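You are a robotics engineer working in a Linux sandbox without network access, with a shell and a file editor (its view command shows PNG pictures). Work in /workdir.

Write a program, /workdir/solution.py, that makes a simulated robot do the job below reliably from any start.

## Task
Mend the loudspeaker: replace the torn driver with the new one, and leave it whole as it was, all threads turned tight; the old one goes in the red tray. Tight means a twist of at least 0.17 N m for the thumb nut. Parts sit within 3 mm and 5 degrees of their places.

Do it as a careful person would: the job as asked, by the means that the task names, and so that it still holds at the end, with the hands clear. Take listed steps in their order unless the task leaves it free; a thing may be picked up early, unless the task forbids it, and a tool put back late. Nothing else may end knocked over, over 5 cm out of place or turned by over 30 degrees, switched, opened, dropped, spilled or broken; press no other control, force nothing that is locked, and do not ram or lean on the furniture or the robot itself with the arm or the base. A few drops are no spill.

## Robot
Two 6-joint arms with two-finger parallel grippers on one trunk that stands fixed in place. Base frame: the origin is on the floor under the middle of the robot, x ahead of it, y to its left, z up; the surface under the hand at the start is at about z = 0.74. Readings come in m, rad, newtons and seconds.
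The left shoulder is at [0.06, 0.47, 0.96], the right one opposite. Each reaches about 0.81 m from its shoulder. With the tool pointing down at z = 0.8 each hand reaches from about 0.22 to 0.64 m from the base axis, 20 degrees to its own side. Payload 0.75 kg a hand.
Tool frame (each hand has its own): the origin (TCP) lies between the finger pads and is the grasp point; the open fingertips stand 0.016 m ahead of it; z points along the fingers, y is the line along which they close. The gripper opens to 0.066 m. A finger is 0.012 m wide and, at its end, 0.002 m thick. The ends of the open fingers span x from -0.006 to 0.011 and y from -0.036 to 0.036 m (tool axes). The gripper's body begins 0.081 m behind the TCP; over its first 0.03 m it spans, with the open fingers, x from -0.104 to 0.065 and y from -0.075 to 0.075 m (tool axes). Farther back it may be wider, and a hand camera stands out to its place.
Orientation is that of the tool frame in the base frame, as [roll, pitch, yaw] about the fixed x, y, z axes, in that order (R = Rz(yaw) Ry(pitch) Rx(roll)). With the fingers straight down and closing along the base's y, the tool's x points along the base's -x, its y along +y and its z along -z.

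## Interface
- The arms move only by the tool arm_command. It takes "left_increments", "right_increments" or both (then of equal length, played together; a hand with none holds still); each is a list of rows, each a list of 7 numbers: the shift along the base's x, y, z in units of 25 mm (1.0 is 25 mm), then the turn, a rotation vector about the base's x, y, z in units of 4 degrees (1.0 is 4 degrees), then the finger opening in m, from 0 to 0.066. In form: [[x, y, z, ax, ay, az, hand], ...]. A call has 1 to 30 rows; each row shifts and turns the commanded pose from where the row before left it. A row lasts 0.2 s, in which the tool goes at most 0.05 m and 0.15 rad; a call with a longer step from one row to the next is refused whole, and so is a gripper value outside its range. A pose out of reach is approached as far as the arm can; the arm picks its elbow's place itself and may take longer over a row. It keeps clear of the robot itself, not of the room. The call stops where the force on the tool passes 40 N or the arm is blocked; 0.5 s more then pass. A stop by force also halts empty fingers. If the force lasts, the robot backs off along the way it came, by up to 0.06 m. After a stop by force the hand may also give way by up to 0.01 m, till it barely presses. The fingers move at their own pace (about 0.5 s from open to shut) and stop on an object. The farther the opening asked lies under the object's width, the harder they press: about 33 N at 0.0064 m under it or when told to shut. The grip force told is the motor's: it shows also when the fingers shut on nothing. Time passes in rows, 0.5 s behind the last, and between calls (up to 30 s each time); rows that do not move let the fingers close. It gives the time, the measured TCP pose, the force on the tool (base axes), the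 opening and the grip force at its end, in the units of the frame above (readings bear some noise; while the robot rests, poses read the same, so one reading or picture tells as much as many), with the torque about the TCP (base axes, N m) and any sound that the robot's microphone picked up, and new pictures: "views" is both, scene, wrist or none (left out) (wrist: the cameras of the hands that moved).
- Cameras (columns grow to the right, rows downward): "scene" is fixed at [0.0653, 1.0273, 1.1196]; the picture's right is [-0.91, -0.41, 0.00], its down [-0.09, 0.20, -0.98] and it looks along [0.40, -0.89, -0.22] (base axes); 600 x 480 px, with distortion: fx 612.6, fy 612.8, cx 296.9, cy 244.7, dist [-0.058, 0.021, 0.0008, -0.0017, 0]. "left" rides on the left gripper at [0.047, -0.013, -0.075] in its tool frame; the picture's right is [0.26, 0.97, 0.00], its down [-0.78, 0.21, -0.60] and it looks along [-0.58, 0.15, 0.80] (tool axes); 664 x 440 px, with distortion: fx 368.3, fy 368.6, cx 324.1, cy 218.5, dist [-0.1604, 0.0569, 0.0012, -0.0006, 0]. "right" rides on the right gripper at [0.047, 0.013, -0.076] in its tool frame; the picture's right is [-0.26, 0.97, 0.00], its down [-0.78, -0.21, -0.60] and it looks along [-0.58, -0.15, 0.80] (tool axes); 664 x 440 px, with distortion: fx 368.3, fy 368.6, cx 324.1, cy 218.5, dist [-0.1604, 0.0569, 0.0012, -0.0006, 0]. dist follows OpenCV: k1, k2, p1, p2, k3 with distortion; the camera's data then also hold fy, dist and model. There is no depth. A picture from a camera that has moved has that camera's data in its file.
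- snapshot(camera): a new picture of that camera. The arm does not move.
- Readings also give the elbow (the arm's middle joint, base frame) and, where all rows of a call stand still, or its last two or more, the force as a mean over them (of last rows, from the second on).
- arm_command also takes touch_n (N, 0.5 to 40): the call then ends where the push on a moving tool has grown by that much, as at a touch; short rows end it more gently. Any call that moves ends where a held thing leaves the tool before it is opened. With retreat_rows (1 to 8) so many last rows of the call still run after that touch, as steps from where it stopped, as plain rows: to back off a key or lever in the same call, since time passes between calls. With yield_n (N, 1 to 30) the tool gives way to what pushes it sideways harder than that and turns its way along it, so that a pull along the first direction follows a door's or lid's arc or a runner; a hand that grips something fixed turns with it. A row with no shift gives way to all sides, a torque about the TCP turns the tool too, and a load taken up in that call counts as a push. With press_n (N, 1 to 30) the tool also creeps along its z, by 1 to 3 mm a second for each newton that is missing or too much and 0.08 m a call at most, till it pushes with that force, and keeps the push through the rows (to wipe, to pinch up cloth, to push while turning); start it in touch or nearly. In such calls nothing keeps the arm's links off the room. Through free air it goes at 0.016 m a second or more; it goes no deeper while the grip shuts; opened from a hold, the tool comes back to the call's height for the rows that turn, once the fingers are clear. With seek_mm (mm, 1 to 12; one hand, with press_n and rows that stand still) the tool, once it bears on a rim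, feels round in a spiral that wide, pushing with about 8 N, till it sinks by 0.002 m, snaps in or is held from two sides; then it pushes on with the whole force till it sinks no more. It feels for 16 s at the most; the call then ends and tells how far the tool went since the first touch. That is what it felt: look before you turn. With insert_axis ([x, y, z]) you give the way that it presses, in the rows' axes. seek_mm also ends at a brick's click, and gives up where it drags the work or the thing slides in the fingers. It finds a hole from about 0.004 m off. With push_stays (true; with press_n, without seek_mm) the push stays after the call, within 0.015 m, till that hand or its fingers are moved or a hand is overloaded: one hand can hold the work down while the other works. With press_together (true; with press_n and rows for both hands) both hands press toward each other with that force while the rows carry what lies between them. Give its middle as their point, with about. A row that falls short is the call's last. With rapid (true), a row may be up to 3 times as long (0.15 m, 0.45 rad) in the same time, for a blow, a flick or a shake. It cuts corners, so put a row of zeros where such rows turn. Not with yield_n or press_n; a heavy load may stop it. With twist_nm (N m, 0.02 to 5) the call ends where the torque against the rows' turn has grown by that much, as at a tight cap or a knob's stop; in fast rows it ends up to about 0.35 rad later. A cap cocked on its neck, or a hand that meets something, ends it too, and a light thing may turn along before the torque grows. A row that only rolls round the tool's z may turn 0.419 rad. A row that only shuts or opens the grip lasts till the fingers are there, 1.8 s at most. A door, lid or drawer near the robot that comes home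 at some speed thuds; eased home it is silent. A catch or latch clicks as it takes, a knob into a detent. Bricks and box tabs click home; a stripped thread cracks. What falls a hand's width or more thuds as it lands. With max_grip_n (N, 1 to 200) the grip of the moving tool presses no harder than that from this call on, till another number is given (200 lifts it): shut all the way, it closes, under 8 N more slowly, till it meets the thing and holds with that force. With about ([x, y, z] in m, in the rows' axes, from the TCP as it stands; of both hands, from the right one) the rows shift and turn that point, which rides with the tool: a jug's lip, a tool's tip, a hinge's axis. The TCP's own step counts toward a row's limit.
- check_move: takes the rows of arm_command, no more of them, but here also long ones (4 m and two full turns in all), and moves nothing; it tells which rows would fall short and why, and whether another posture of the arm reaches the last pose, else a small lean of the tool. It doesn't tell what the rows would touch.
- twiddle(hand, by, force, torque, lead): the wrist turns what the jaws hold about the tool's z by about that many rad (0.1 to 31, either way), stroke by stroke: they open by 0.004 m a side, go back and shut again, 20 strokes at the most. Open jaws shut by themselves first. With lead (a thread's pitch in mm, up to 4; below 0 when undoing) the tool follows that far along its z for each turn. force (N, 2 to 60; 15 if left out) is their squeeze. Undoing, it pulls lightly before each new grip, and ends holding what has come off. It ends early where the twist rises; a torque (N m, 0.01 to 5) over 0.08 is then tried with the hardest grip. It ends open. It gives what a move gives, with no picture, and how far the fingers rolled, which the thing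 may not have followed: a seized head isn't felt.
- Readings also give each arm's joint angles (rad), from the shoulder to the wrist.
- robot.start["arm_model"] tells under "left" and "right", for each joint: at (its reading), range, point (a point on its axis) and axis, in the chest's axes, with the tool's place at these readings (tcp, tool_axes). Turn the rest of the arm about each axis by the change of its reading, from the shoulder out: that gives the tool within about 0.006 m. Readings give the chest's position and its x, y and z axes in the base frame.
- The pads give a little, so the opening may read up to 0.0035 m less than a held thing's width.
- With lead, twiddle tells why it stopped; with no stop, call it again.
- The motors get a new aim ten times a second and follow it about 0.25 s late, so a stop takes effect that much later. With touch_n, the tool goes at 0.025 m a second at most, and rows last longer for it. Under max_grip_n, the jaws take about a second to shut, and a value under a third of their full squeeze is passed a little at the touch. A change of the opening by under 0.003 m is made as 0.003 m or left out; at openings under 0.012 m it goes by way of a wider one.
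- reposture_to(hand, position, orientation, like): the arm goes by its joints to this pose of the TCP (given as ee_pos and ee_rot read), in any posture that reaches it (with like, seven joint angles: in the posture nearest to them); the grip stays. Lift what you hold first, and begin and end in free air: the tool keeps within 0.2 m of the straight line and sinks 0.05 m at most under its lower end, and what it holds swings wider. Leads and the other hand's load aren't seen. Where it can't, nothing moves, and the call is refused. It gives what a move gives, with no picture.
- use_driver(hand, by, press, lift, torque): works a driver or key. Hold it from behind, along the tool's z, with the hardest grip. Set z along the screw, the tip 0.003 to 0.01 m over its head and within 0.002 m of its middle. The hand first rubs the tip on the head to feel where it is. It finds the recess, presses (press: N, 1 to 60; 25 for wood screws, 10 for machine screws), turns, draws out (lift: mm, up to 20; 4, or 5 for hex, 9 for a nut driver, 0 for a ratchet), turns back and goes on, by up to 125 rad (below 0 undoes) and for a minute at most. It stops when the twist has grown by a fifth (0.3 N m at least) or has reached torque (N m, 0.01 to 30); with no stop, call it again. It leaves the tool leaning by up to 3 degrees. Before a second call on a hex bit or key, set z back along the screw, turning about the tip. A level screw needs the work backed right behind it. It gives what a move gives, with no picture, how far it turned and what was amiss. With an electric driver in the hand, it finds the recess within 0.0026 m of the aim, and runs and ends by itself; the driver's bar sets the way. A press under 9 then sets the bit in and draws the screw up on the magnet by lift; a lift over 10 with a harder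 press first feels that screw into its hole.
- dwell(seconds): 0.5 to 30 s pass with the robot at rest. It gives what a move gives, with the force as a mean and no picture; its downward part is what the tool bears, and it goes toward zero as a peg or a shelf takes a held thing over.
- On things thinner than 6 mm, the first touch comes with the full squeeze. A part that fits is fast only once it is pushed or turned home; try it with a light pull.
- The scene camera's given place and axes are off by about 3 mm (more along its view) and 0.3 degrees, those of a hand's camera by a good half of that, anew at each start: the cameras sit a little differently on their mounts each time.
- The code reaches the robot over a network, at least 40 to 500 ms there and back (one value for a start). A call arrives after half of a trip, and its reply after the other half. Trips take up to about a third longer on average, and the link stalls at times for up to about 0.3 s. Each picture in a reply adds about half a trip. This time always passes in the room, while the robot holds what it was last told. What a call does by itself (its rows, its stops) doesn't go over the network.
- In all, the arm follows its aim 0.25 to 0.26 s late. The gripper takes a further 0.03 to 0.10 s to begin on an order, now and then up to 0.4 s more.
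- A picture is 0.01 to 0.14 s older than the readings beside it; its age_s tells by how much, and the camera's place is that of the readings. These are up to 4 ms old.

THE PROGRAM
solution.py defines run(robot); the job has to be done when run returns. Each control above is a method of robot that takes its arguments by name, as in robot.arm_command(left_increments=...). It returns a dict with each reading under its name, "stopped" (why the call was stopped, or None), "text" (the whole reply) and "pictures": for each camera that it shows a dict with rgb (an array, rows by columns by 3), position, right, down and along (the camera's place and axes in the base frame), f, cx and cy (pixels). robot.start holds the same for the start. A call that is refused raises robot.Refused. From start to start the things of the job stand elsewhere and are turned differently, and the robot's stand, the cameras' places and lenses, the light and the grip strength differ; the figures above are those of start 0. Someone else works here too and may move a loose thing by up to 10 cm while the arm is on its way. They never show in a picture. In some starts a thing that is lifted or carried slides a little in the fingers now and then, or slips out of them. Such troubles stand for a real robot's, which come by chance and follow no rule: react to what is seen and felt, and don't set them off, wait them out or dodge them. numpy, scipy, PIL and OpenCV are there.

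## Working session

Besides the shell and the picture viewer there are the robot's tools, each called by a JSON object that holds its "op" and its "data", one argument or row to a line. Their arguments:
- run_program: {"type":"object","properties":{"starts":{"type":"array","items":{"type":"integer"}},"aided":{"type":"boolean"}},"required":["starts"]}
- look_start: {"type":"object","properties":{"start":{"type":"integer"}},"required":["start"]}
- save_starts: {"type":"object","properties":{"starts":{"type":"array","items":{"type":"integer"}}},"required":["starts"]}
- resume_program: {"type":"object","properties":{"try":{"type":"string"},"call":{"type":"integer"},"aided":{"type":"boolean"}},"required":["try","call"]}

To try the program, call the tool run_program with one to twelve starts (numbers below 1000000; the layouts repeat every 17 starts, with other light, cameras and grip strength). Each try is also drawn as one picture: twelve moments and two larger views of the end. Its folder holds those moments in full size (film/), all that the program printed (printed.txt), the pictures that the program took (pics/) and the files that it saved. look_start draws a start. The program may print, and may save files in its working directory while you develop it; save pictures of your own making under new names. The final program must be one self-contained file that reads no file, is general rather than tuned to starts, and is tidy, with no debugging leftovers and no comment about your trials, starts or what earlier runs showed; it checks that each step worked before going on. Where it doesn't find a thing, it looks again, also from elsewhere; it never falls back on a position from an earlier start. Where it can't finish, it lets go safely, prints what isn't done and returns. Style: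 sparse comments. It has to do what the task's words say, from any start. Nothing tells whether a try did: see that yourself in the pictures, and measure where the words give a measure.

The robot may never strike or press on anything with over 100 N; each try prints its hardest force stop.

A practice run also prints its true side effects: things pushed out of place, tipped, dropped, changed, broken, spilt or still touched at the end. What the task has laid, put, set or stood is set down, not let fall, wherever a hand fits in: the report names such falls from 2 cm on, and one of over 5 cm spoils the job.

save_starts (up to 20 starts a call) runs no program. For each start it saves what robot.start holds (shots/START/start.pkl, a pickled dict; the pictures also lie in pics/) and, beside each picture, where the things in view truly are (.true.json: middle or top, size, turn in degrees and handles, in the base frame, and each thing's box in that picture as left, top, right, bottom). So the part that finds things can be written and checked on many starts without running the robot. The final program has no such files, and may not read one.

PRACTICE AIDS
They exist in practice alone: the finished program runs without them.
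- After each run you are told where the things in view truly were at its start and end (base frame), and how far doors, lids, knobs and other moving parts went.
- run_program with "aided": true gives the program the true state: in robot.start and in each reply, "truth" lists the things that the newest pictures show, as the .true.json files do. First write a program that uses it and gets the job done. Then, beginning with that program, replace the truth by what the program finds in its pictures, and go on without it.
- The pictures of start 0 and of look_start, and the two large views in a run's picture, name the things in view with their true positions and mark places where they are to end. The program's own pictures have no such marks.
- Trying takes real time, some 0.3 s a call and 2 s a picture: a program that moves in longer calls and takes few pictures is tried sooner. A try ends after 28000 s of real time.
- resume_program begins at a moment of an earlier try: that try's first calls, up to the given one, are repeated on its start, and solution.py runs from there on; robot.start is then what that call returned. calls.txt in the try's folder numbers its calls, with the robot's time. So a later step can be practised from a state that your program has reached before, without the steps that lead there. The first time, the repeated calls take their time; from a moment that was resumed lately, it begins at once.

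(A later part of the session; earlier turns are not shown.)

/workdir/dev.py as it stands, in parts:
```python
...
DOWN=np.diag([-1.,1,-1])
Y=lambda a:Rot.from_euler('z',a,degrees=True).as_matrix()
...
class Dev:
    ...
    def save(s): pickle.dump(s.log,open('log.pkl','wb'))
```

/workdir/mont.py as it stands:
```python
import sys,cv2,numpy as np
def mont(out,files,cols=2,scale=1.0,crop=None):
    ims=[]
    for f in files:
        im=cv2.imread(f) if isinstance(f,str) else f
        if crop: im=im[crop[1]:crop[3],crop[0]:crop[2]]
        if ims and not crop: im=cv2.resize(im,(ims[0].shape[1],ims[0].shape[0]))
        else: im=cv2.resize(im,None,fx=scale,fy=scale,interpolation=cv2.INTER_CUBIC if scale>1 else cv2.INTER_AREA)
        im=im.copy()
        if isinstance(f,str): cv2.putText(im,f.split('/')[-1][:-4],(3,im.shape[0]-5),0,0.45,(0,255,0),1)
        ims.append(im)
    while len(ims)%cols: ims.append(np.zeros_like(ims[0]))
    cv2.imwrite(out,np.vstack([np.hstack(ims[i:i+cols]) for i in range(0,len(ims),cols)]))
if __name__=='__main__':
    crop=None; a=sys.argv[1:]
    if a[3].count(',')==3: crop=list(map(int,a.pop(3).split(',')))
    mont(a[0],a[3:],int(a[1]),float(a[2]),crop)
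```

View /workdir/v/a.png

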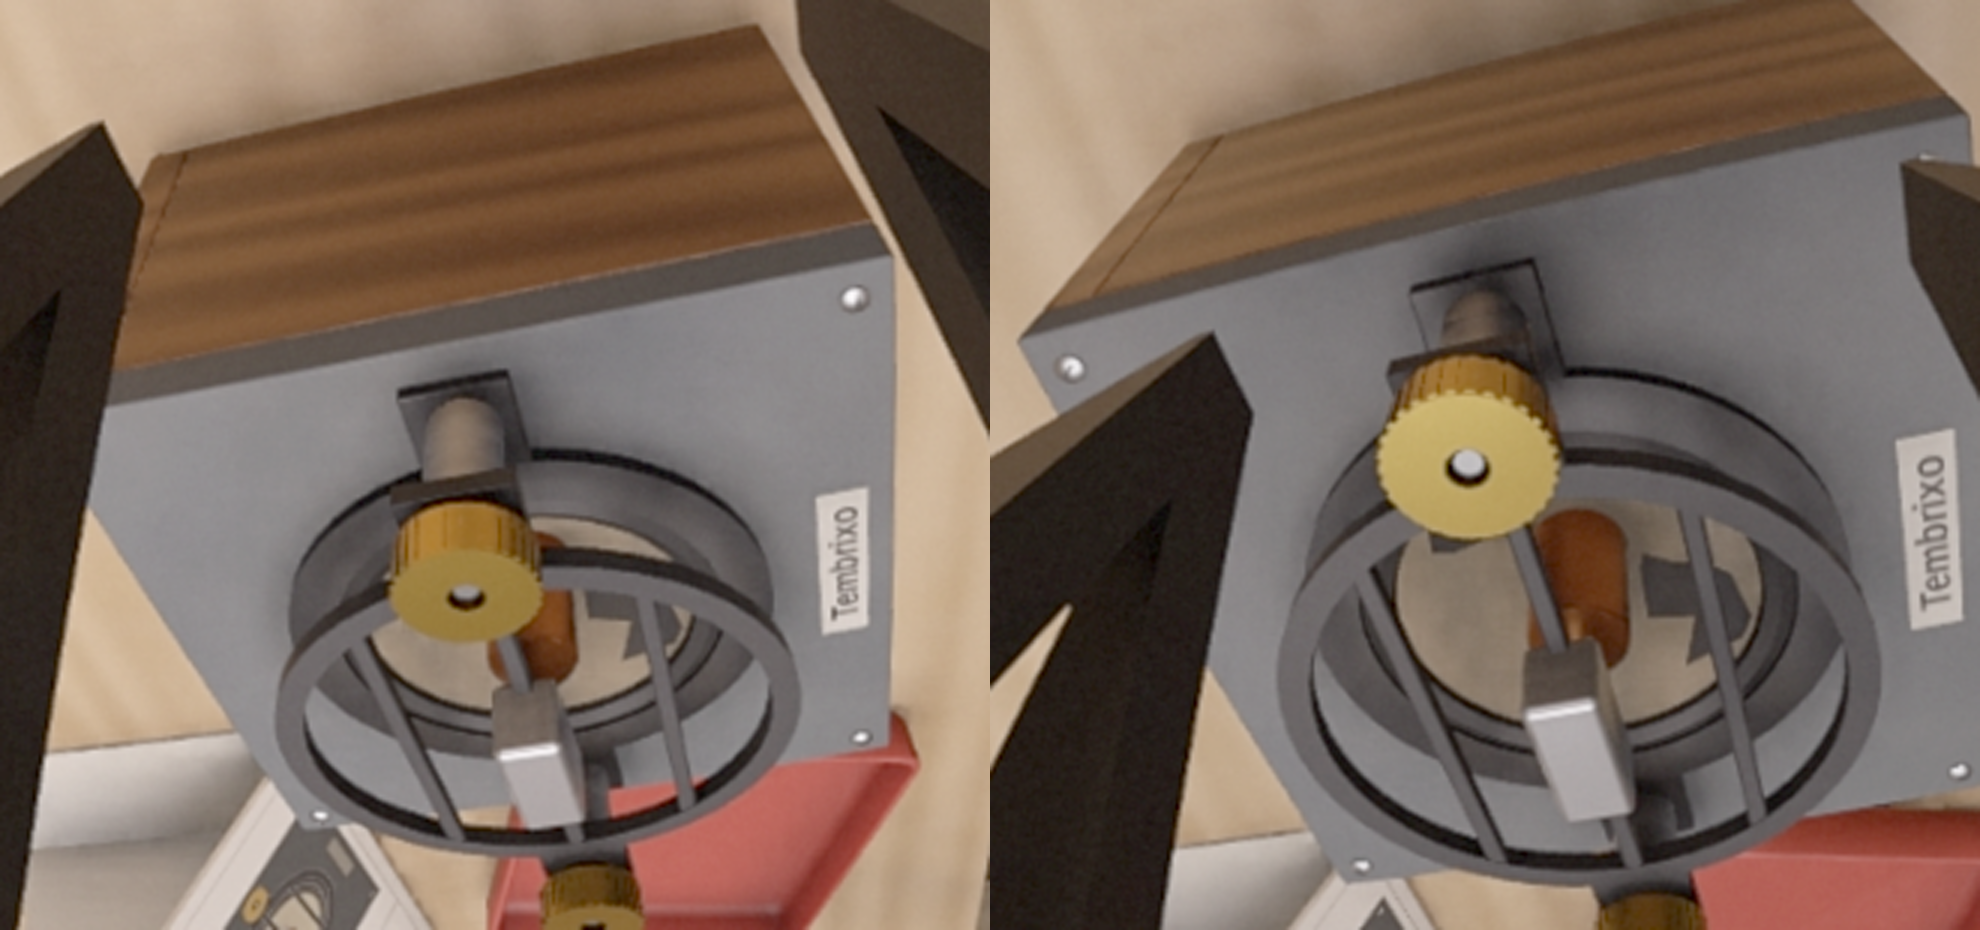

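```bash
cd /workdir; cat > geo0.py <<'E'
import numpy as np, cv2, pickle
from scipy.spatial.transform import Rotation as Rot
from scipy.optimize import least_squares
np.set_printoptions(suppress=True,linewidth=200,precision=4)
def camT(p):
    T=np.eye(4); T[:3,:3]=Rot.from_matrix(np.c_[p['right'],p['down'],p['along']]).as_matrix(); T[:3,3]=p['position']; return T
def K(p): return np.array([[p['f'],0,p['cx']],[0,p['fy'],p['cy']],[0,0,1]])
def proj(p,T,X):
    Xc=(np.atleast_2d(X)-T[:3,3])@T[:3,:3]
    return cv2.projectPoints(Xc.astype(float),np.zeros(3),np.zeros(3),K(p),np.array(p['dist'],float))[0][:,0]
def ray(p,T,uv):
    n=cv2.undistortPointsIter(np.array(uv,float).reshape(-1,1,2),K(p),np.array(p['dist'],float),None,None,(3,50,1e-9))[:,0]
    return np.c_[n,np.ones(len(n))]@T[:3,:3].T
def onz(p,T,uv,z):
    d=ray(p,T,uv); return T[:3,3]+d*((z-T[2,3])/d[:,2])[:,None]
E
python3 - <<'E'
from geo0 import *
log=pickle.load(open('runs/002_start0/log.pkl','rb'))
pics=[(i,r['pictures']['right'],r) for i,r in enumerate(log) if 'right' in r['pictures']]
print([i for i,_,_ in pics])
p=log[10]['pictures']['right']; T=camT(p)
# picked in the 3x zoom
f=lambda x,y:((x-990+.5)/3-.5+130,(y+.5)/3-.5+60)
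uv=[f(1020,340),f(1968,117),f(1345,884),f(1070,368),f(1960,771),f(1361,866),f(1896,439),f(1954,429),f(1963,621),f(1912,631),f(1468,467)]
def res(x):
    T2=T.copy(); T2[:3,:3]=Rot.from_rotvec(x[:3]).as_matrix()@T[:3,:3]; T2[:3,3]+=x[3:6]; s=x[6]
    Xs=np.array([[.085,-.085,0],[-.085,-.085,0],[.085,.085,0],[s,-s,.0005],[-s,s,.0005],[s,s,.0005]])+[.41,0,.85]
    res.T=T2
    return (proj(p,T2,Xs)-np.array(uv[:6])).ravel()
o=least_squares(res,[0,0,0,0,0,0,.077]); print(np.degrees(o.x[:3]),o.x[3:]*1000,o.fun); res(o.x)
print(onz(p,res.T,uv[6:10],.85)-[.41,0,0], onz(p,res.T,uv[10:],.895))
E
```

```text
[3, 4, 5, 6, 7, 8, 9, 10, 11, 13, 14, 15, 16]
[-0.3787 -1.1574  1.4866] [-1.7218 -1.5203  2.6008 77.7417] [-0.1887  0.3274  0.0432 -0.0411  0.2395 -0.1094  0.1408 -0.3975 -0.2253  0.087   0.0009  0.1638]
[[-0.0681 -0.0249  0.85  ]
 [-0.0794 -0.0245  0.85  ]
 [-0.0796  0.0267  0.85  ]
 [-0.0683  0.0268  0.85  ]] [[ 0.4104 -0.0674  0.895 ]]
```

```bash
cd /workdir; cat > kin0.py <<'E'
from geo0 import *
J6=[0,1,3,4,5,6]
def fk(m,q,chest=np.array([0,0,.96]),full=False):
    T=np.eye(4); ax=[];pt=[]
    for j in J6:
        a=np.array(m['axis'][j]); a/=np.linalg.norm(a); p=np.array(m['point'][j])
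        ax.append(T[:3,:3]@a); pt.append(T[:3,:3]@p+T[:3,3]+chest)
        R=Rot.from_rotvec(a*(q[j]-m['at'][j])).as_matrix(); E=np.eye(4); E[:3,:3]=R; E[:3,3]=p-R@p; T=T@E
    E=np.eye(4); E[:3,:3]=Rot.from_matrix(np.array(m['tool_axes']).T).as_matrix(); E[:3,3]=m['tcp']; T=T@E; T[:3,3]+=chest
    return (T,np.array(ax),np.array(pt)) if full else T
def tool(r,h):
    T=np.eye(4); T[:3,:3]=Rot.from_euler('xyz',r[h+'_ee_rot']).as_matrix(); T[:3,3]=r[h+'_ee_pos']; return T
E
python3 - <<'E'
from kin0 import *
log=pickle.load(open('runs/002_start0/log.pkl','rb'))
h='right'; m=log[0]['arm_model'][h]
for r in log[3:]:
    T=fk(m,r[h+'_joint angles']); M=tool(r,h); s=''
    if h in r['pictures']:
        C=np.linalg.inv(M)@camT(r['pictures'][h]); s=(C[:3,3]*1000).round(2),np.degrees(Rot.from_matrix(C[:3,:3]).as_rotvec()).round(2)
    print(((T[:3,3]-M[:3,3])*1000).round(1),np.degrees(Rot.from_matrix(T[:3,:3]@M[:3,:3].T).as_rotvec()).round(2),r[h+'_joint angles'],s)
for s in range(17):
    r=pickle.load(open(f'shots/{s}/start.pkl','rb')); p=r['pictures'][h]
    C=np.linalg.inv(tool(r,h))@camT(p); print(s,(C[:3,3]*1000).round(1),np.degrees(Rot.from_matrix(C[:3,:3]).as_rotvec()).round(1),p['f'],p['cx'],p['cy'],p['dist'],p['rgb'].shape,r['arm_model'][h]['point'][1])
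E
```

```text
Traceback (most recent call last):
  File "<stdin>", line 3, in <module>
KeyError: 'arm_model'
```

```bash
cd /workdir; python3 - <<'E'
from kin0 import *
log=pickle.load(open('runs/002_start0/log.pkl','rb'))
h='right'; m=pickle.load(open(f'shots/0/start.pkl','rb'))['arm_model'][h]
for r in log[3:]:
    T=fk(m,r[h+'_joint angles']); M=tool(r,h); s=''
    if h in r['pictures']:
        C=np.linalg.inv(M)@camT(r['pictures'][h]); s=(C[:3,3]*1000).round(2),np.degrees(Rot.from_matrix(C[:3,:3]).as_rotvec()).round(2)
    print(((T[:3,3]-M[:3,3])*1000).round(1),np.degrees(Rot.from_matrix(T[:3,:3]@M[:3,:3].T).as_rotvec()).round(2),r[h+'_joint angles'],*s)
for s in range(0,17,2):
    r=pickle.load(open(f'shots/{s}/start.pkl','rb')); p=r['pictures'][h]
    C=np.linalg.inv(tool(r,h))@camT(p); print(s,(C[:3,3]*1000).round(1),np.degrees(Rot.from_matrix(C[:3,:3]).as_rotvec()).round(1),p['f'],p['cx'],p['cy'],p['dist'],p['rgb'].shape,r['arm_model'][h]['point'][1])
E
```

```text
[ 0.2  0.  -0.5] [-0.08 -0.06 -0.01] [0.923, 0.897, 0.0, 0.265, 0.003, 1.984, 0.918] [ 46.7   12.82 -74.68] [-25.73 -33.42 100.8 ]
[0.3 0.  0.2] [ 0.07 -0.09 -0.  ] [0.923, 0.904, 0.0, 0.248, 0.003, 1.988, 0.925] [ 46.87  12.64 -74.79] [-25.73 -33.35 100.82]
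[ 0.2 -0.2 -0.1] [ 0.05  0.05 -0.02] [0.983, 0.648, 0.0, 0.908, 0.0, 1.614, 0.983] [ 46.46  12.73 -75.09] [-25.7  -33.34 100.83]
[ 0.  -0.1  0.4] [ 0.03 -0.02 -0.01] [0.922, 0.726, 0.0, 0.826, 0.0, 1.602, 0.923] [ 46.54  12.64 -74.71] [-25.69 -33.43 100.82]
[-0.1  0.   0. ] [-0.01 -0.07  0.04] [0.841, 0.522, 0.0, 1.215, 0.0, 1.431, 0.84] [ 46.55  12.62 -74.54] [-25.77 -33.42 100.8 ]
[-0.5 -0.  -0.4] [-0.05  0.07  0.02] [0.841, 0.522, 0.0, 1.264, 0.002, 1.37, 0.84] [ 46.68  12.73 -74.7 ] [-25.71 -33.45 100.74]
[-0.7  0.1 -0.4] [-0.02  0.07  0.13] [0.84, 0.522, 0.0, 1.218, 0.009, 1.431, 0.052] [ 46.76  12.22 -75.04] [-25.73 -33.38 100.81]
[ 0.6 -0.2  0.5] [ 0.   -0.1  -0.06] [0.836, 0.52, 0.0, 1.204, 0.014, 1.447, -0.733] [ 46.94  11.82 -74.81] [-25.58 -33.43 100.86]
[-0.5  0.   0. ] [-0.04  0.02  0.02] [0.744, 0.384, 0.0, 1.466, 0.014, 1.332, -0.831] [ 47.01  11.99 -74.95] [-25.66 -33.41 100.86]
[0.1 0.3 0.3] [ 0.01 -0.1  -0.04] [0.84, 0.492, 0.0, 1.232, 0.002, 1.417, 0.831]
[-0.  -0.5 -0.4] [-0.14  0.09 -0.09] [1.15, 0.241, 0.0, 1.742, -0.459, 1.042, 1.347] [ 46.87  12.86 -74.73] [-25.59 -33.49 100.83]
[0.2 0.4 0. ] [-0.   -0.01 -0.03] [0.536, -0.026, 0.0, 1.977, 0.003, 1.192, 0.534] [ 46.74  12.85 -74.69] [-25.66 -33.47 100.87]
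[-0.   0.3  0.3] [ 0.04 -0.1   0.05] [0.536, 0.086, 0.0, 2.122, 0.003, 0.923, 0.531] [ 46.75  12.87 -75.15] [-25.73 -33.39 100.83]
[-0.2 -0.1 -0.1] [-0.09  0.08  0.12] [0.897, -0.084, 0.0, 2.581, -0.773, 0.494, 1.553] [ 46.69  12.65 -74.82] [-25.64 -33.36 100.8 ]
0 [ 46.6  13.  -75.2] [-25.6 -33.4 100.8] 368.3 324.1 218.5 [-0.1604  0.0569  0.0012 -0.0006  0.    ] (440, 664, 3) [0.06, -0.47, 0.0]
2 [ 47.7  12.3 -74.8] [-25.8 -33.4 100.8] 368.3 324.1 218.5 [-0.1604  0.0569  0.0012 -0.0006  0.    ] (440, 664, 3) [0.06, -0.47, 0.0]
4 [ 47.   12.2 -74.7] [-25.7 -33.3 100.8] 368.3 324.1 218.5 [-0.1604  0.0569  0.0012 -0.0006  0.    ] (440, 664, 3) [0.06, -0.47, 0.0]
6 [ 47.3  12.8 -75.1] [-25.7 -33.2 100.8] 368.3 324.1 218.5 [-0.1604  0.0569  0.0012 -0.0006  0.    ] (440, 664, 3) [0.06, -0.47, 0.0]
8 [ 46.8  12.6 -74.9] [-25.6 -33.4 100.8] 368.3 324.1 218.5 [-0.1604  0.0569  0.0012 -0.0006  0.    ] (440, 664, 3) [0.06, -0.47, 0.0]
10 [ 47.5  13.3 -74.7] [-25.7 -33.5 100.7] 368.3 324.1 218.5 [-0.1604  0.0569  0.0012 -0.0006  0.    ] (440, 664, 3) [0.06, -0.47, 0.0]
12 [ 47.2  12.6 -75.4] [-25.7 -33.2 100.8] 368.3 324.1 218.5 [-0.1604  0.0569  0.0012 -0.0006  0.    ] (440, 664, 3) [0.06, -0.47, 0.0]
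14 [ 46.8  12.6 -74.8] [-25.6 -33.4 100.8] 368.3 324.1 218.5 [-0.1604  0.0569  0.0012 -0.0006  0.    ] (440, 664, 3) [0.06, -0.47, 0.0]
16 [ 46.8  12.1 -75.1] [-25.7 -33.4 100.7] 368.3 324.1 218.5 [-0.1604  0.0569  0.0012 -0.0006  0.    ] (440, 664, 3) [0.06, -0.47, 0.0]
```

```bash
cd /workdir; cat >> kin0.py <<'E'
def ik(m,T,q0):
    q=np.array(q0,float)
    for _ in range(60):
        F,ax,pt=fk(m,q,full=True)
        e=np.r_[T[:3,3]-F[:3,3],Rot.from_matrix(T[:3,:3]@F[:3,:3].T).as_rotvec()]
        if np.abs(e).max()<1e-6: break
        J=np.r_[np.cross(ax,F[:3,3]-pt).T,ax.T]
        dq=np.linalg.solve(J.T@J+1e-6*np.eye(6),J.T@e); q[J6]+=dq*min(1,0.3/np.abs(dq).max())
    return q
def reach(h,p,R):
    return np.linalg.norm(np.array(p)-0.2*R[:,2]-[0.06,0.47 if h=='left' else -0.47,0.96])
E
cat > solution.py <<'E'
import sys; sys.path.insert(0,'/workdir')
from dev import *
from kin0 import reach
def run(robot):
    d=Dev(robot); rng=np.random.default_rng(1); cm=[None]
    c=[t for t in robot.start['truth'] if 'cabinet' in t['name']][0]['centre']
    def go(h,p,R,w,v='none',**k):
        d.go(h,p,R,w,v,**k); d.r['cmd']=(h,np.array(p),R)
    for h,s in(('left',1),('right',-1)):
        go(h,[0.36,s*0.3,1.0],DOWN,0.066)
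    for h,s in(('left',1),('right',-1)):
        n=0
        while n<16:
            R=Rot.from_rotvec(np.radians(rng.uniform(-1,1,3)*[20,15,0]+[0,-8,0])).as_matrix()@Y(-s*rng.uniform(-20,100))@DOWN
            p=np.array([c[0],c[1],0.86])+rng.uniform(-.02,.02,3)-R@np.array([0.005,0,1])*rng.uniform(.07,.13)
            if reach(h,p,R)>0.598 or p[2]<0.935: continue
            go(h,p,R,0.066,'wrist'); n+=1
        go(h,[0.36,s*0.3,1.0],DOWN,0.066)
    for h,s in(('left',1),('right',-1)):
        p=np.array([c[0]+0.06,c[1]+s*0.16,0.96]) if h=='right' else np.array([c[0]-0.02,c[1]+0.5,0.86])
        if h=='right': p=np.array([c[0]+0.03,c[1]-0.42,0.86])
        go(h,p+[0,0,.1],DOWN,0.066)
        for w in(0.066,0.05,0.035,0.025,0.015,0):
            go(h,p,DOWN,w,'wrist')
        go(h,[0.36,s*0.3,1.0],DOWN,0.066)
    h='right'; p=np.array([0.41,-0.067,0.94]); go(h,p,DOWN,0.066)
    for ax in range(3):
        for k in [1,2,3,4,6,8,10,14,12,10,8,6,4,2,0,-2,-4,-6,-4,-2,0]:
            go(h,p+np.eye(3)[ax]*k*0.001,DOWN,0.066,rest=0)
    d.save(); pickle.dump(robot.start['arm_model'],open('model.pkl','wb'))
E
```

```text
(no output)
```

{"op": "run_program", "data": {
  "starts": [0],
  "aided": true
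}}

```text
start 0: the program ran to its end; ended at 185 s after 116 calls; force stops 0; side effects: none; picture: runs/004_start0/film.png
truly, at the start (base frame, m): new driver middle [0.364, -0.266, 0.774], turned -99.0 degrees; spacer sleeve middle [0.41, 0.067, 0.865], turned -90.0 degrees; spacer sleeve middle [0.41, -0.067, 0.865], turned -90.0 degrees; speaker guard middle [0.41, 0.0, 0.885], turned -90.0 degrees; thumb nut middle [0.41, 0.067, 0.888], turned -90.0 degrees; thumb nut middle [0.41, -0.067, 0.888], turned -90.0 degrees; torn driver middle [0.41, 0.0, 0.836], turned -90.0 degrees; red tray top [0.393, 0.32, 0.745], turned -109.0 degrees; loudspeaker cabinet middle [0.41, 0.0, 0.816], turned -90.0 degrees; red tray middle [0.393, 0.32, 0.754], turned -109.0 degrees; loudspeaker leaflet middle [0.637, 0.403, 0.873], turned -90.0 degrees
truly, at the end (base frame, m): new driver middle [0.364, -0.266, 0.774], turned -99.0 degrees; spacer sleeve middle [0.41, 0.067, 0.865], turned -90.0 degrees; spacer sleeve middle [0.41, -0.067, 0.865], turned -90.0 degrees; speaker guard middle [0.41, 0.0, 0.885], turned -90.0 degrees; thumb nut middle [0.41, 0.067, 0.888], turned -90.0 degrees; thumb nut middle [0.41, -0.067, 0.888], turned -90.0 degrees; torn driver middle [0.41, 0.0, 0.836], turned -90.0 degrees; red tray top [0.393, 0.32, 0.745], turned -109.0 degrees; loudspeaker cabinet middle [0.41, 0.0, 0.816], turned -90.0 degrees; red tray middle [0.393, 0.32, 0.754], turned -109.0 degrees; loudspeaker leaflet middle [0.637, 0.403, 0.873], turned -90.0 degrees; fittings tray middle [0.375, -0.1, 0.578], turned -90.0 degrees; valve tray middle [0.375, 0.195, 0.579], turned -90.0 degrees
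  0.2] F [-1.8, -1.6, -0.2] [0.08, -0.05, -0.01] w 0.0659 0.0 None 171.0
99  r [ 0.4086 -0.0699  0.9368] err [-1.4 -2.9 -7.2] [-0.4  0.5  0.1] F [-2.4, -2.2, -1.6] [0.07, -0.08, -0.01] w 0.0659 0.0 None 171.8
100  r [ 0.4089 -0.0694  0.9402] err [-1.1 -2.4 -5.8] [-0.3  0.4  0.2] F [-2.5, -2.5, -1.5] [0.08, -0.07, -0.02] w 0.0659 0.0 None 172.6
101  r [ 0.4087 -0.0697  0.9403] err [-1.3 -2.7 -7.7] [-0.4  0.5  0.2] F [-0.4, -0.3, -0.6] [0.04, -0.08, -0.01] w 0.0659 0.0 None 173.3
102  r [ 0.4082 -0.07    0.9408] err [-1.8 -3.  -9.2] [-0.6  0.6  0.2] F [-1.2, -2.1, -1.8] [0.09, -0.06, 0.01] w 0.0659 0.2 None 174.1
103  r [ 0.4084 -0.0698  0.9455] err [-1.6 -2.8 -8.5] [-0.5  0.6  0.1] F [-0.9, -1.3, -1.1] [0.06, -0.06, 0.01] w 0.0659 0.1 None 174.9
104  r [ 0.4084 -0.0697  0.9456] err [-1.6 -2.7 -6.4] [-0.5  0.5  0.2] F [-0.2, 0.0, 0.8] [-0.05, 0.05, 0.0] w 0.0659 0.1 None 175.7
105  r [ 0.4091 -0.0693  0.9455] err [-0.9 -2.3 -4.5] [-0.3  0.4  0.2] F [1.3, 1.5, 1.1] [-0.04, 0.06, 0.03] w 0.0659 0.2 None 176.4
106  r [ 0.4093 -0.0689  0.9453] err [-0.7 -1.9 -2.7] [-0.2  0.3  0.2] F [0.8, 1.3, 1.2] [-0.07, 0.06, 0.0] w 0.0659 0.1 None 177.2
107  r [ 0.4091 -0.0693  0.942 ] err [-0.9 -2.3 -4. ] [-0.3  0.4  0.2] F [0.3, 1.2, 0.8] [-0.08, 0.07, 0.02] w 0.0659 0.1 None 178.0
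108  r [ 0.4092 -0.0689  0.9411] err [-0.8 -1.9 -2.9] [-0.2  0.3  0.2] F [0.3, 1.7, 0.4] [-0.05, 0.07, -0.01] w 0.0659 0.1 None 178.7
109  r [ 0.4088 -0.0691  0.9386] err [-1.2 -2.1 -3.4] [-0.2  0.3  0.2] F [2.0, 1.9, 1.4] [-0.09, 0.1, -0.01] w 0.0659 0.0 None 179.5
110  r [ 0.4093 -0.069   0.9377] err [-0.7 -2.  -2.3] [-0.1  0.2  0.2] F [1.5, 1.3, 0.3] [-0.11, 0.06, -0.02] w 0.0659 0.1 None 180.3
111  r [ 0.4087 -0.0692  0.9343] err [-1.3 -2.2 -3.7] [-0.2  0.3  0.2] F [1.4, 2.5, 1.6] [-0.06, 0.07, 0.01] w 0.0659 0.1 None 181.1
112  r [ 0.4089 -0.069   0.9341] err [-1.1 -2.  -1.9] [-0.1  0.3  0.2] F [0.5, 0.6, -0.1] [-0.06, 0.05, -0.01] w 0.0659 0.0 None 181.8
113  r [ 0.4085 -0.0694  0.931 ] err [-1.5 -2.4 -3. ] [-0.2  0.3  0.2] F [0.9, 1.2, 0.8] [-0.05, 0.06, -0.01] w 0.0659 0.2 None 182.6
114  r [ 0.4085 -0.0693  0.9309] err [-1.5 -2.3 -5.1] [-0.2  0.3  0.2] F [-0.5, -2.3, -0.6] [0.08, -0.04, -0.01] w 0.0659 0.1 None 183.4
115  r [ 0.4085 -0.0696  0.932 ] err [-1.5 -2.6 -6. ] [-0.3  0.4  0.2] F [-2.1, -3.2, -1.2] [0.08, -0.03, -0.05] w 0.0659 0.1 None 184.1
116  r [ 0.4081 -0.0697  0.9334] err [-1.9 -2.7 -6.6] [-0.4  0.5  0.2] F [-2.3, -1.7, -0.9] [0.06, -0.04, -0.02] w 0.0659 0.1 None 184.9
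```

```bash
cd /workdir; python3 - <<'E'
from kin0 import *
log=pickle.load(open('runs/004_start0/log.pkl','rb')); M=pickle.load(open('runs/004_start0/model.pkl','rb'))
qp={}
for i,r in enumerate(log[1:],1):
    h,p,R=r['cmd']; T=np.eye(4); T[:3,:3]=R; T[:3,3]=p
    q=np.array(r[h+'_joint angles']); qm=ik(M[h],tool(r,h),q); qc=ik(M[h],T,q)
    if h in qp and (i<30 or i>53): print(i,h[0],'dq',((qm-qp[h])[J6]*1000).round().astype(int),'err',((qm-qc)[J6]*1000).round().astype(int),((tool(r,h)[:3,3]-p)*1000).round(1), ((p-[.41,-.067,.94])*1000).round().astype(int) if i>52 else '')
    qp[h]=qm
E
```

```text
3 l dq [ 588  647 -718 -366  -67 -119] err [-6 -9 16 15 -8 -8] [-0.7  2.4 -1.1] 
4 l dq [-182  -97   57  364 -128  321] err [ 0 22  5  3 -4 -2] [ -0.2  -0.4 -13.6] 
5 l dq [ 110  173 -217 -167  141  307] err [  2 -12  29  -2 -22  -1] [-1.5  1.  -1.9] 
6 l dq [ -174   -90    84   303   -15 -1360] err [-2 30 -8 11 10 -3] [ -1.   -0.9 -14.5] 
7 l dq [  28  138 -253  -42  204 1297] err [  1   6 -10  -6   5  -1] [ 1.  -0.1 -0.7] 
8 l dq [  55 -167  286 -185 -223 -867] err [ -6  31 -10  22   4 -10] [  0.4  -1.6 -14.5] 
9 l dq [ -59  232 -420  222  349 -389] err [-2  8 -5 14  8 -1] [-1.6 -0.5 -2.6] 
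10 l dq [ -25 -322  650   -4 -575  853] err [-1 28 -6  5  3 -5] [  0.5  -0.9 -13.5] 
11 l dq [  38  -62   88  -99 -101  122] err [ 0 22  1  7 -5 -2] [ -0.3  -1.2 -12.3] 
12 l dq [  93  443 -784 -205  667 -627] err [-5  5 -5 17  3 -3] [-0.4 -0.2 -2.3] 
13 l dq [ -24 -512 1008   95 -841   99] err [  0  25 -11  11  11 -13] [-1.1 -1.3 -9.8] 
14 l dq [ -60  256 -525  208  471  792] err [  5  -7  17 -10 -13   7] [-1.4  0.5 -1.5] 
15 l dq [ 208  -60   16 -425  108 -742] err [ -6  32 -17  18   7 -14] [  0.9  -2.3 -12.7] 
16 l dq [-201  239 -402  345  227  714] err [  2   5  -3 -10  -1   4] [ 0.9 -0.  -2.3] 
17 l dq [  77 -365  744 -207 -711 -711] err [ -5  29 -10  18   8 -12] [  0.6  -0.4 -13.2] 
18 l dq [   1  337 -737   60  749  -10] err [ -5  15 -23   9  14  -6] [ 1.4 -0.4 -1.7] 
19 l dq [-476 -782 1114   96 -262  318] err [-2 11 -9  0  1 -1] [ 2.8 -0.8 -1.2] 
20 r dq [ 238  690 -825  302   -9  -26] err [-5 -7 20  5 -9  1] [-0.2 -2.7 -2.3] 
21 r dq [  50 -105  179  -67 -172  503] err [ 0 22  7  2  0 -2] [ -1.1  -1.  -14.2] 
22 r dq [  207   -58   183  -350  -218 -1500] err [ -8  27  -8  24  20 -17] [ -1.   -2.5 -13.7] 
23 r dq [ -25 -139  180  -30  -86  488] err [ -4  22  -5  27  14 -27] [ -2.5  -0.4 -11.1] 
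24 r dq [  -9  254 -477   37  334  233] err [  2 -17  35   9 -17  -7] [-4.6 -1.9 -2. ] 
25 r dq [-213  233 -477  434  373 -787] err [ -5  21 -29  16  28  13] [-0.6 -0.7 -2.6] 
26 r dq [ 159 -275  445 -303 -205  789] err [-3 24  3 16 -4 -9] [ -0.7   1.4 -13.9] 
27 r dq [ 138  124 -139 -265   46 -609] err [-5  3 -6 23 15 -4] [-2.5 -1.  -1.3] 
28 r dq [-119 -104   86  219  -40  927] err [ 1 23  5  8  1 -6] [ -1.9   0.8 -14.8] 
29 r dq [ 104   60   40 -245  -68  190] err [ 2 -9 12  9 -7 -8] [-2.8  0.5  0.8] 
54 r dq [  0   6 -14   0   8   0] err [  2 -12  27   3 -13  -3] [-3.1 -1.3 -1.5] [1 0 0]
55 r dq [ 0  4 -8  0  4  0] err [  3 -11  25   3 -12  -2] [-3.4 -0.7 -1.3] [2 0 0]
56 r dq [-2  2 -1  2  0 -1] err [  3 -12  29   4 -14  -1] [-3.8 -1.  -2.1] [3 0 0]
57 r dq [-3  5 -8 -1  3 -1] err [  1 -11  26   3 -13   0] [-2.9 -1.2 -2.1] [4 0 0]
58 r dq [-1  4 -8  0  4 -1] err [  3 -13  30   3 -14   1] [-3.9 -0.9 -1.8] [6 0 0]
59 r dq [ -3   7 -12   0   5  -3] err [  3 -13  29   3 -14   1] [-3.7 -0.9 -2. ] [8 0 0]
60 r dq [-2  5 -7  0  2 -2] err [  4 -15  35   3 -17   2] [-4.4 -0.8 -2.4] [10  0  0]
61 r dq [ -7  15 -27   0  12  -5] err [  3 -13  32   3 -16   3] [-3.6 -1.  -2.4] [14  0  0]
62 r dq [ 0  0  1  0 -1  0] err [  0  -7  21   3 -12   0] [-1.6 -1.1 -2.6] [12  0  0]
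63 r dq [ 1  0  5  0  0 -1] err [-3  0 14  3 -6 -4] [-0.5 -1.8 -4. ] [10  0  0]
64 r dq [ 3  1  9  0 -4  1] err [-2  8 11  2 -5 -6] [-0.6 -1.5 -7.4] [8 0 0]
65 r dq [ 2 -1 12  1 -5  2] err [-3 14 11  4 -5 -6] [ -0.7  -1.8 -10.7] [6 0 0]
66 r dq [ 2  0 14 -1 -6  2] err [-3 20 14  3 -6 -7] [ -0.8  -2.6 -15.1] [4 0 0]
67 r dq [ 3 -5 10  0 -5  3] err [-3 22 12  3 -6 -7] [ -0.8  -2.2 -15.4] [2 0 0]
68 r dq [ 2 -5  9  0 -4  2] err [-4 23 10  3 -5 -8] [ -0.2  -2.4 -15.5] [0 0 0]
69 r dq [ 3 -9 12  0 -4  5] err [-3 21 12  3 -4 -5] [ -0.7  -2.6 -14.5] [-2  0  0]
70 r dq [ 4 -7 15  0 -7  3] err [-3 19 16  3 -7 -5] [ -1.2  -2.6 -15. ] [-4  0  0]
71 r dq [ 4 -6 10 -1 -6  4] err [-2 20 15  2 -8 -4] [ -1.1  -2.3 -14.9] [-6  0  0]
72 r dq [ 0 -3  4  1 -3  0] err [  1  11  30   3 -15  -1] [ -3.5  -2.3 -14.6] [-4  0  0]
73 r dq [ -4   0 -10   0   4  -3] err [  0   5  31   3 -15  -1] [ -3.1  -2.6 -11.9] [-2  0  0]
74 r dq [-1  0 -9 -1  2 -1] err [  2  -2  33   2 -18   1] [-3.5 -1.7 -8.9] [0 0 0]
75 r dq [  0   1 -13   0   8  -1] err [  1  -4  26   2 -13  -1] [-2.7 -1.7 -5.5] [0 1 0]
76 r dq [-1 -1  1  1 -2 -1] err [ -1  -9  34   3 -18  -3] [-2.6 -2.7 -5.3] [0 2 0]
77 r dq [  0   3 -16   0   9   0] err [ -2 -10  25   3 -12  -4] [-1.4 -2.5 -2.1] [0 3 0]
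78 r dq [ 0  3 -6  0  3  0] err [ -3 -10  25   3 -12  -5] [-0.9 -3.  -2. ] [0 4 0]
79 r dq [  1   7 -13   0   6   1] err [ -5 -11  25   3 -12  -7] [-0.3 -3.5 -1.9] [0 6 0]
80 r dq [ 4  6 -6  0  0  4] err [ -4 -13  33   3 -17  -5] [-1.1 -3.4 -3.1] [0 8 0]
81 r dq [  3   8 -17   0   9   3] err [ -3 -13  31   3 -15  -5] [-1.2 -3.2 -2.3] [ 0 10  0]
82 r dq [  4  16 -30   0  13   4] err [ -4 -12  30   3 -15  -5] [-0.9 -3.2 -2.3] [ 0 14  0]
83 r dq [ 1  1  6 -1 -1 -1] err [  0  -3  21   2 -10  -4] [-1.9 -1.6 -4.8] [ 0 12  0]
84 r dq [-2 -1 10  0 -3  0] err [ 1  4 16  2 -6 -1] [-2.2 -1.3 -6.9] [ 0 10  0]
85 r dq [-2  1 11  1 -4 -2] err [ 1 12 13  3 -4 -1] [ -2.3  -1.1 -10.5] [0 8 0]
86 r dq [ -2  -6  23   0 -13  -1] err [  2  14  23   2 -10   1] [ -3.2  -1.5 -14.4] [0 6 0]
87 r dq [-3 -3  7  0 -4 -3] err [ 1 18 16  2 -8  0] [ -2.3  -1.2 -14.8] [0 4 0]
88 r dq [ -1 -12  20   0  -7  -1] err [  2  13  23   2 -10   1] [ -3.4  -1.6 -14. ] [0 2 0]
89 r dq [-3 -4 10  0 -6 -3] err [  1  17  20   2 -11   0] [ -2.7  -1.4 -15. ] [0 0 0]
90 r dq [-3 -9 14  0 -4 -3] err [ 1 15 21  2 -9  0] [ -2.9  -1.8 -14.1] [ 0 -2  0]
91 r dq [-2 -6 11  0 -5 -3] err [ 1 16 20  2 -9 -1] [ -2.9  -1.6 -14.1] [ 0 -4  0]
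92 r dq [-3 -4  6  0 -2 -3] err [ 0 19 13  2 -6 -2] [ -2.   -1.4 -13.9] [ 0 -6  0]
93 r dq [-1  0  0  1  0 -2] err [ -3  12  26   3 -11  -6] [ -2.   -3.5 -13.8] [ 0 -4  0]
94 r dq [ 2 -2 -4 -1 -2  1] err [ -3   3  35   2 -19  -7] [ -1.8  -3.9 -11.7] [ 0 -2  0]
95 r dq [  3   0 -11   0   5   3] err [ -2  -5  37   2 -19  -6] [-2.1 -3.8 -8.4] [0 0 0]
96 r dq [ 0  2 -7 -1  4  0] err [ -2  -2  33   1 -18  -6] [-1.5 -3.4 -8.5] [0 0 1]
97 r dq [ 0  0 -1  1  4  0] err [ -3  -2  35   2 -17  -7] [-1.9 -3.9 -9.4] [0 0 2]
98 r dq [ 1 -2 -1 -1  2  1] err [ -2  -4  37   1 -18  -6] [-2.1 -3.9 -8.8] [0 0 3]
99 r dq [  0   1 -11   2   6   1] err [ -3  -2  28   2 -15  -4] [-1.4 -2.9 -7.2] [0 0 4]
100 r dq [  1   0 -11  -1   9  -1] err [ -2  -2  24   2 -12  -6] [-1.1 -2.4 -5.8] [0 0 6]
101 r dq [ 0  0 -1  1  3  0] err [ -2  -2  29   2 -16  -6] [-1.3 -2.7 -7.7] [0 0 8]
102 r dq [ 1  1 -4 -1  7  1] err [ -2   0  31   1 -16  -5] [-1.8 -3.  -9.2] [ 0  0 10]
103 r dq [ -1  -1 -14   1  13   1] err [ -2  -1  30   3 -15  -4] [-1.6 -2.8 -8.5] [ 0  0 14]
104 r dq [ 1 -1  1 -2 -2 -1] err [ -1  -2  25   1 -11  -5] [-1.6 -2.7 -6.4] [ 0  0 12]
105 r dq [-1  0  0  0 -4 -1] err [-2 -2 19  2 -8 -6] [-0.9 -2.3 -4.5] [ 0  0 10]
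106 r dq [ 0 -1  2  0 -4  0] err [-2 -3 14  1 -5 -6] [-0.7 -1.9 -2.7] [0 0 8]
107 r dq [ 0  1  9  0 -7  0] err [-2 -2 17  2 -6 -6] [-0.9 -2.3 -4. ] [0 0 6]
108 r dq [ 0 -1  4  0 -6  0] err [-2 -3 15  1 -6 -5] [-0.8 -1.9 -2.9] [0 0 4]
109 r dq [ 0 -1 11  0 -9  0] err [-1 -5 20  1 -9 -5] [-1.2 -2.1 -3.4] [0 0 2]
110 r dq [-1  0  4  0 -6 -1] err [-2 -6 18  1 -9 -6] [-0.7 -2.  -2.3] [0 0 0]
111 r dq [ 1  1  9  0 -8  0] err [ -1  -5  21   1 -10  -5] [-1.3 -2.2 -3.7] [ 0  0 -2]
112 r dq [-1  0  1  1 -2 -1] err [-2 -6 16  3 -6 -6] [-1.1 -2.  -1.9] [ 0  0 -4]
113 r dq [ 1  0 10 -1 -9  1] err [-1 -6 21  1 -9 -5] [-1.5 -2.4 -3. ] [ 0  0 -6]
114 r dq [0 0 0 0 0 0] err [ -1  -5  26   1 -15  -5] [-1.5 -2.3 -5.1] [ 0  0 -4]
115 r dq [ 0  1 -6  0  7  0] err [ -2  -3  26   2 -14  -5] [-1.5 -2.6 -6. ] [ 0  0 -2]
116 r dq [ 0  1 -6  0  8  0] err [ -1  -2  26   2 -12  -5] [-1.9 -2.7 -6.6] [0 0 0]
```

```bash
cd /workdir; python3 - <<'E'
from kin0 import *
from mont import mont
log=pickle.load(open('runs/004_start0/log.pkl','rb'))
ims=[]
for i,r in enumerate(log):
    if i>36 and 'right' in r['pictures']:
        print(i,r['right_gripper_width'])
        im=r['pictures']['right']['rgb'][:,:,::-1]; im=(255*(im/255.)**0.45).astype(np.uint8).copy()
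        for x in range(0,664,50): cv2.line(im,(x,0),(x,6),(0,0,255)); cv2.putText(im,str(x),(x,16),0,.35,(0,0,255))
        for y in range(50,440,50): cv2.line(im,(0,y),(6,y),(0,0,255)); cv2.putText(im,str(y),(8,y+3),0,.35,(0,0,255))
        ims.append(im)
mont('v/a.png',[ims[0],ims[2],ims[3],ims[5]],2)
E
```

```text
46 0.0659
47 0.05
48 0.035
49 0.0251
50 0.015
51 0.0
```

View /workdir/v/a.png

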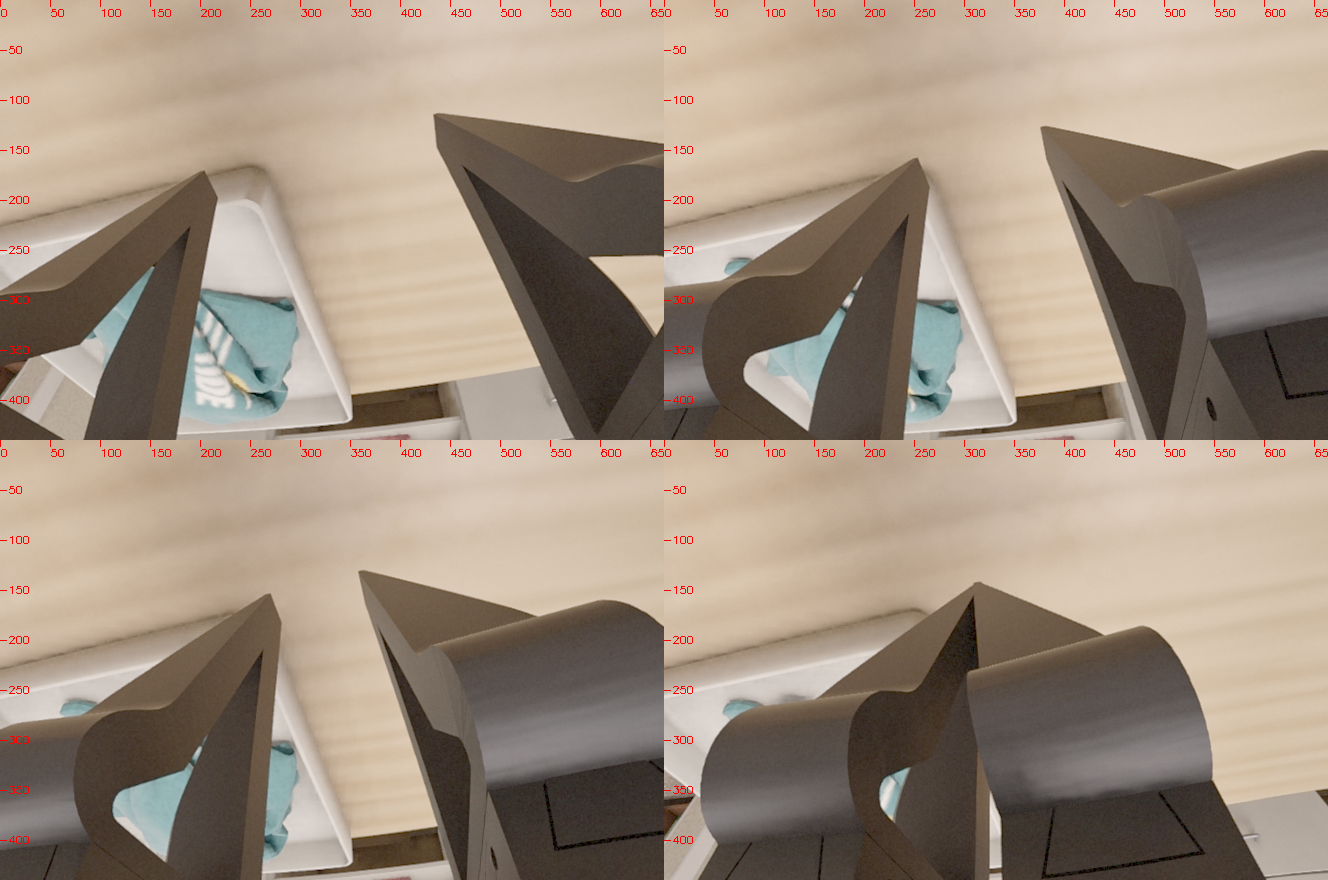

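```bash
cd /workdir; python3 - <<'E'
from kin0 import *
log=pickle.load(open('runs/004_start0/log.pkl','rb'))
Cs=[]
for r in log[1:]:
    if 'right' in r['pictures']: Cs.append(np.linalg.inv(tool(r,'right'))@camT(r['pictures']['right']))
C=np.eye(4); C[:3,:3]=Rot.from_matrix([c[:3,:3] for c in Cs]).mean().as_matrix(); C[:3,3]=np.mean([c[:3,3] for c in Cs],0); print(C)
Cs=[np.linalg.inv(tool(r,'left'))@camT(r['pictures']['left']) for r in log[1:] if 'left' in r['pictures']]
print(Rot.from_matrix([c[:3,:3] for c in Cs]).mean().as_matrix(),np.mean([c[:3,3] for c in Cs],0))
p=log[46]['pictures']['right']
def ony(uv,y):
    d=ray(p,C,[uv])[0]; return ((C[:3,3]+d*(y-C[1,3])/d[1])*1000).round(1)
def tri(obs):
    A=np.zeros((3,3));b=np.zeros(3)
    for uv,s,w in obs:
        d=ray(p,C,[uv])[0]; d/=np.linalg.norm(d); o=C[:3,3]-[0,s*w/2,0]; o=o*[1,s,1]; d=d*[1,s,1]
        Q=np.eye(3)-np.outer(d,d); A+=Q; b+=Q@o
    return (np.linalg.solve(A,b)*1000).round(1)
print('A',tri([((204,171),-1,.066),((435,114),1,.066),((253,158),-1,.035),((377,126),1,.035),((269,154),-1,.025),((359,131),1,.025)]))
print('B',tri([((217,198),-1,.066),((436,147),1,.066),((265,187),-1,.035),((383,159),1,.035),((281,183),-1,.025)]))
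print('far edge',ony((176,439),-.033),ony((573,439),.033),ony((238,439),-.0175))
print('knuckle inner',tri([((245,252),-1,0),((303,233),1,0),((165,268),-1,.025),((425,211),1,.025)]), tri([((120,272),-1,.025),((212,252),-1,0),((303,233),1,0),((425,208),1,.025)]))
print('knuckle outer',tri([((478,187),1,0),((605,161),1,.025),((85,268),-1,0)]))
print('near inner edge',ony((75,268),-.033),ony((150,210),-.033),ony((570,182),.033),ony((500,148),.033))
# outer edge: planes through the camera
pl=[]
for a,b,s,w in[((204,171),(0,295),-1,.066),((435,114),(663,143),1,.066),((377,126),(576,170),1,.035),((253,158),(72,278),-1,.035),((359,131),(540,176),1,.025),((269,154),(97,271),-1,.025),((314,142),(442,196),1,0),((314,142),(157,257),-1,0)]:
    d=ray(p,C,[a,b])*[1,s,1]; n=np.cross(d[0],d[1]); pl.append(n/np.linalg.norm(n))
print(np.linalg.svd(np.array(pl))[1:])
# tips in start pictures
for s in range(17):
    r=pickle.load(open(f'shots/{s}/start.pkl','rb')); out=[]
    for h,(u,v) in(('right',(204,171)),('left',(447,160))):
        g=r['pictures'][h]['rgb'].astype(float).sum(2)[v-25:v+25,u-25:u+25]; m=g<130; ys,xs=np.nonzero(m)
        out.append((int(xs[ys==ys.min()].mean())+u-25,int(ys.min())+v-25))
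    print(out,end=' ')
E
```

```text
[[-0.2566 -0.7755 -0.5769  0.0467]
 [ 0.9665 -0.2055 -0.1536  0.0125]
 [ 0.0006 -0.597   0.8023 -0.0748]
 [ 0.      0.      0.      1.    ]]
[[ 0.2556 -0.7754 -0.5774]
 [ 0.9668  0.2053  0.1524]
 [ 0.0003 -0.5972  0.8021]] [ 0.0476 -0.0125 -0.0743]
A [ 8.9 -1.3 11. ]
B [ 0.6 -1.9  9.5]
far edge [-15.5 -33.  -47.9] [-13.5  33.  -55.8] [-10.8 -17.5 -50.6]
knuckle inner [ 20.9   3.9 -41.7] [ 25.5   4.5 -46.9]
knuckle outer [ 26.   21.9 -46. ]
near inner edge [ 20.9 -33.  -38. ] [ 15.1 -33.  -15.1] [ 22.   33.  -43.2] [ 16.2  33.  -23.6]
(array([2.807 , 0.347 , 0.0146]), array([[ 0.8661,  0.3704,  0.3357],
       [-0.4703,  0.8312,  0.2964],
       [-0.1692, -0.4146,  0.8941]]))
[(213, 146), (446, 159)] [(211, 162), (447, 161)] [(194, 146), (453, 135)] [(204, 166), (457, 135)] [(220, 146), (452, 169)] [(210, 146), (439, 163)] [(207, 157), (458, 135)] [(210, 146), (471, 166)] [(199, 170), (449, 168)] [(225, 146), (442, 164)] [(197, 167), (447, 160)] [(196, 167), (443, 164)] [(216, 146), (449, 168)] [(218, 146), (440, 166)] [(226, 146), (451, 161)] [(196, 157), (450, 159)] [(201, 161), (445, 167)] 
```

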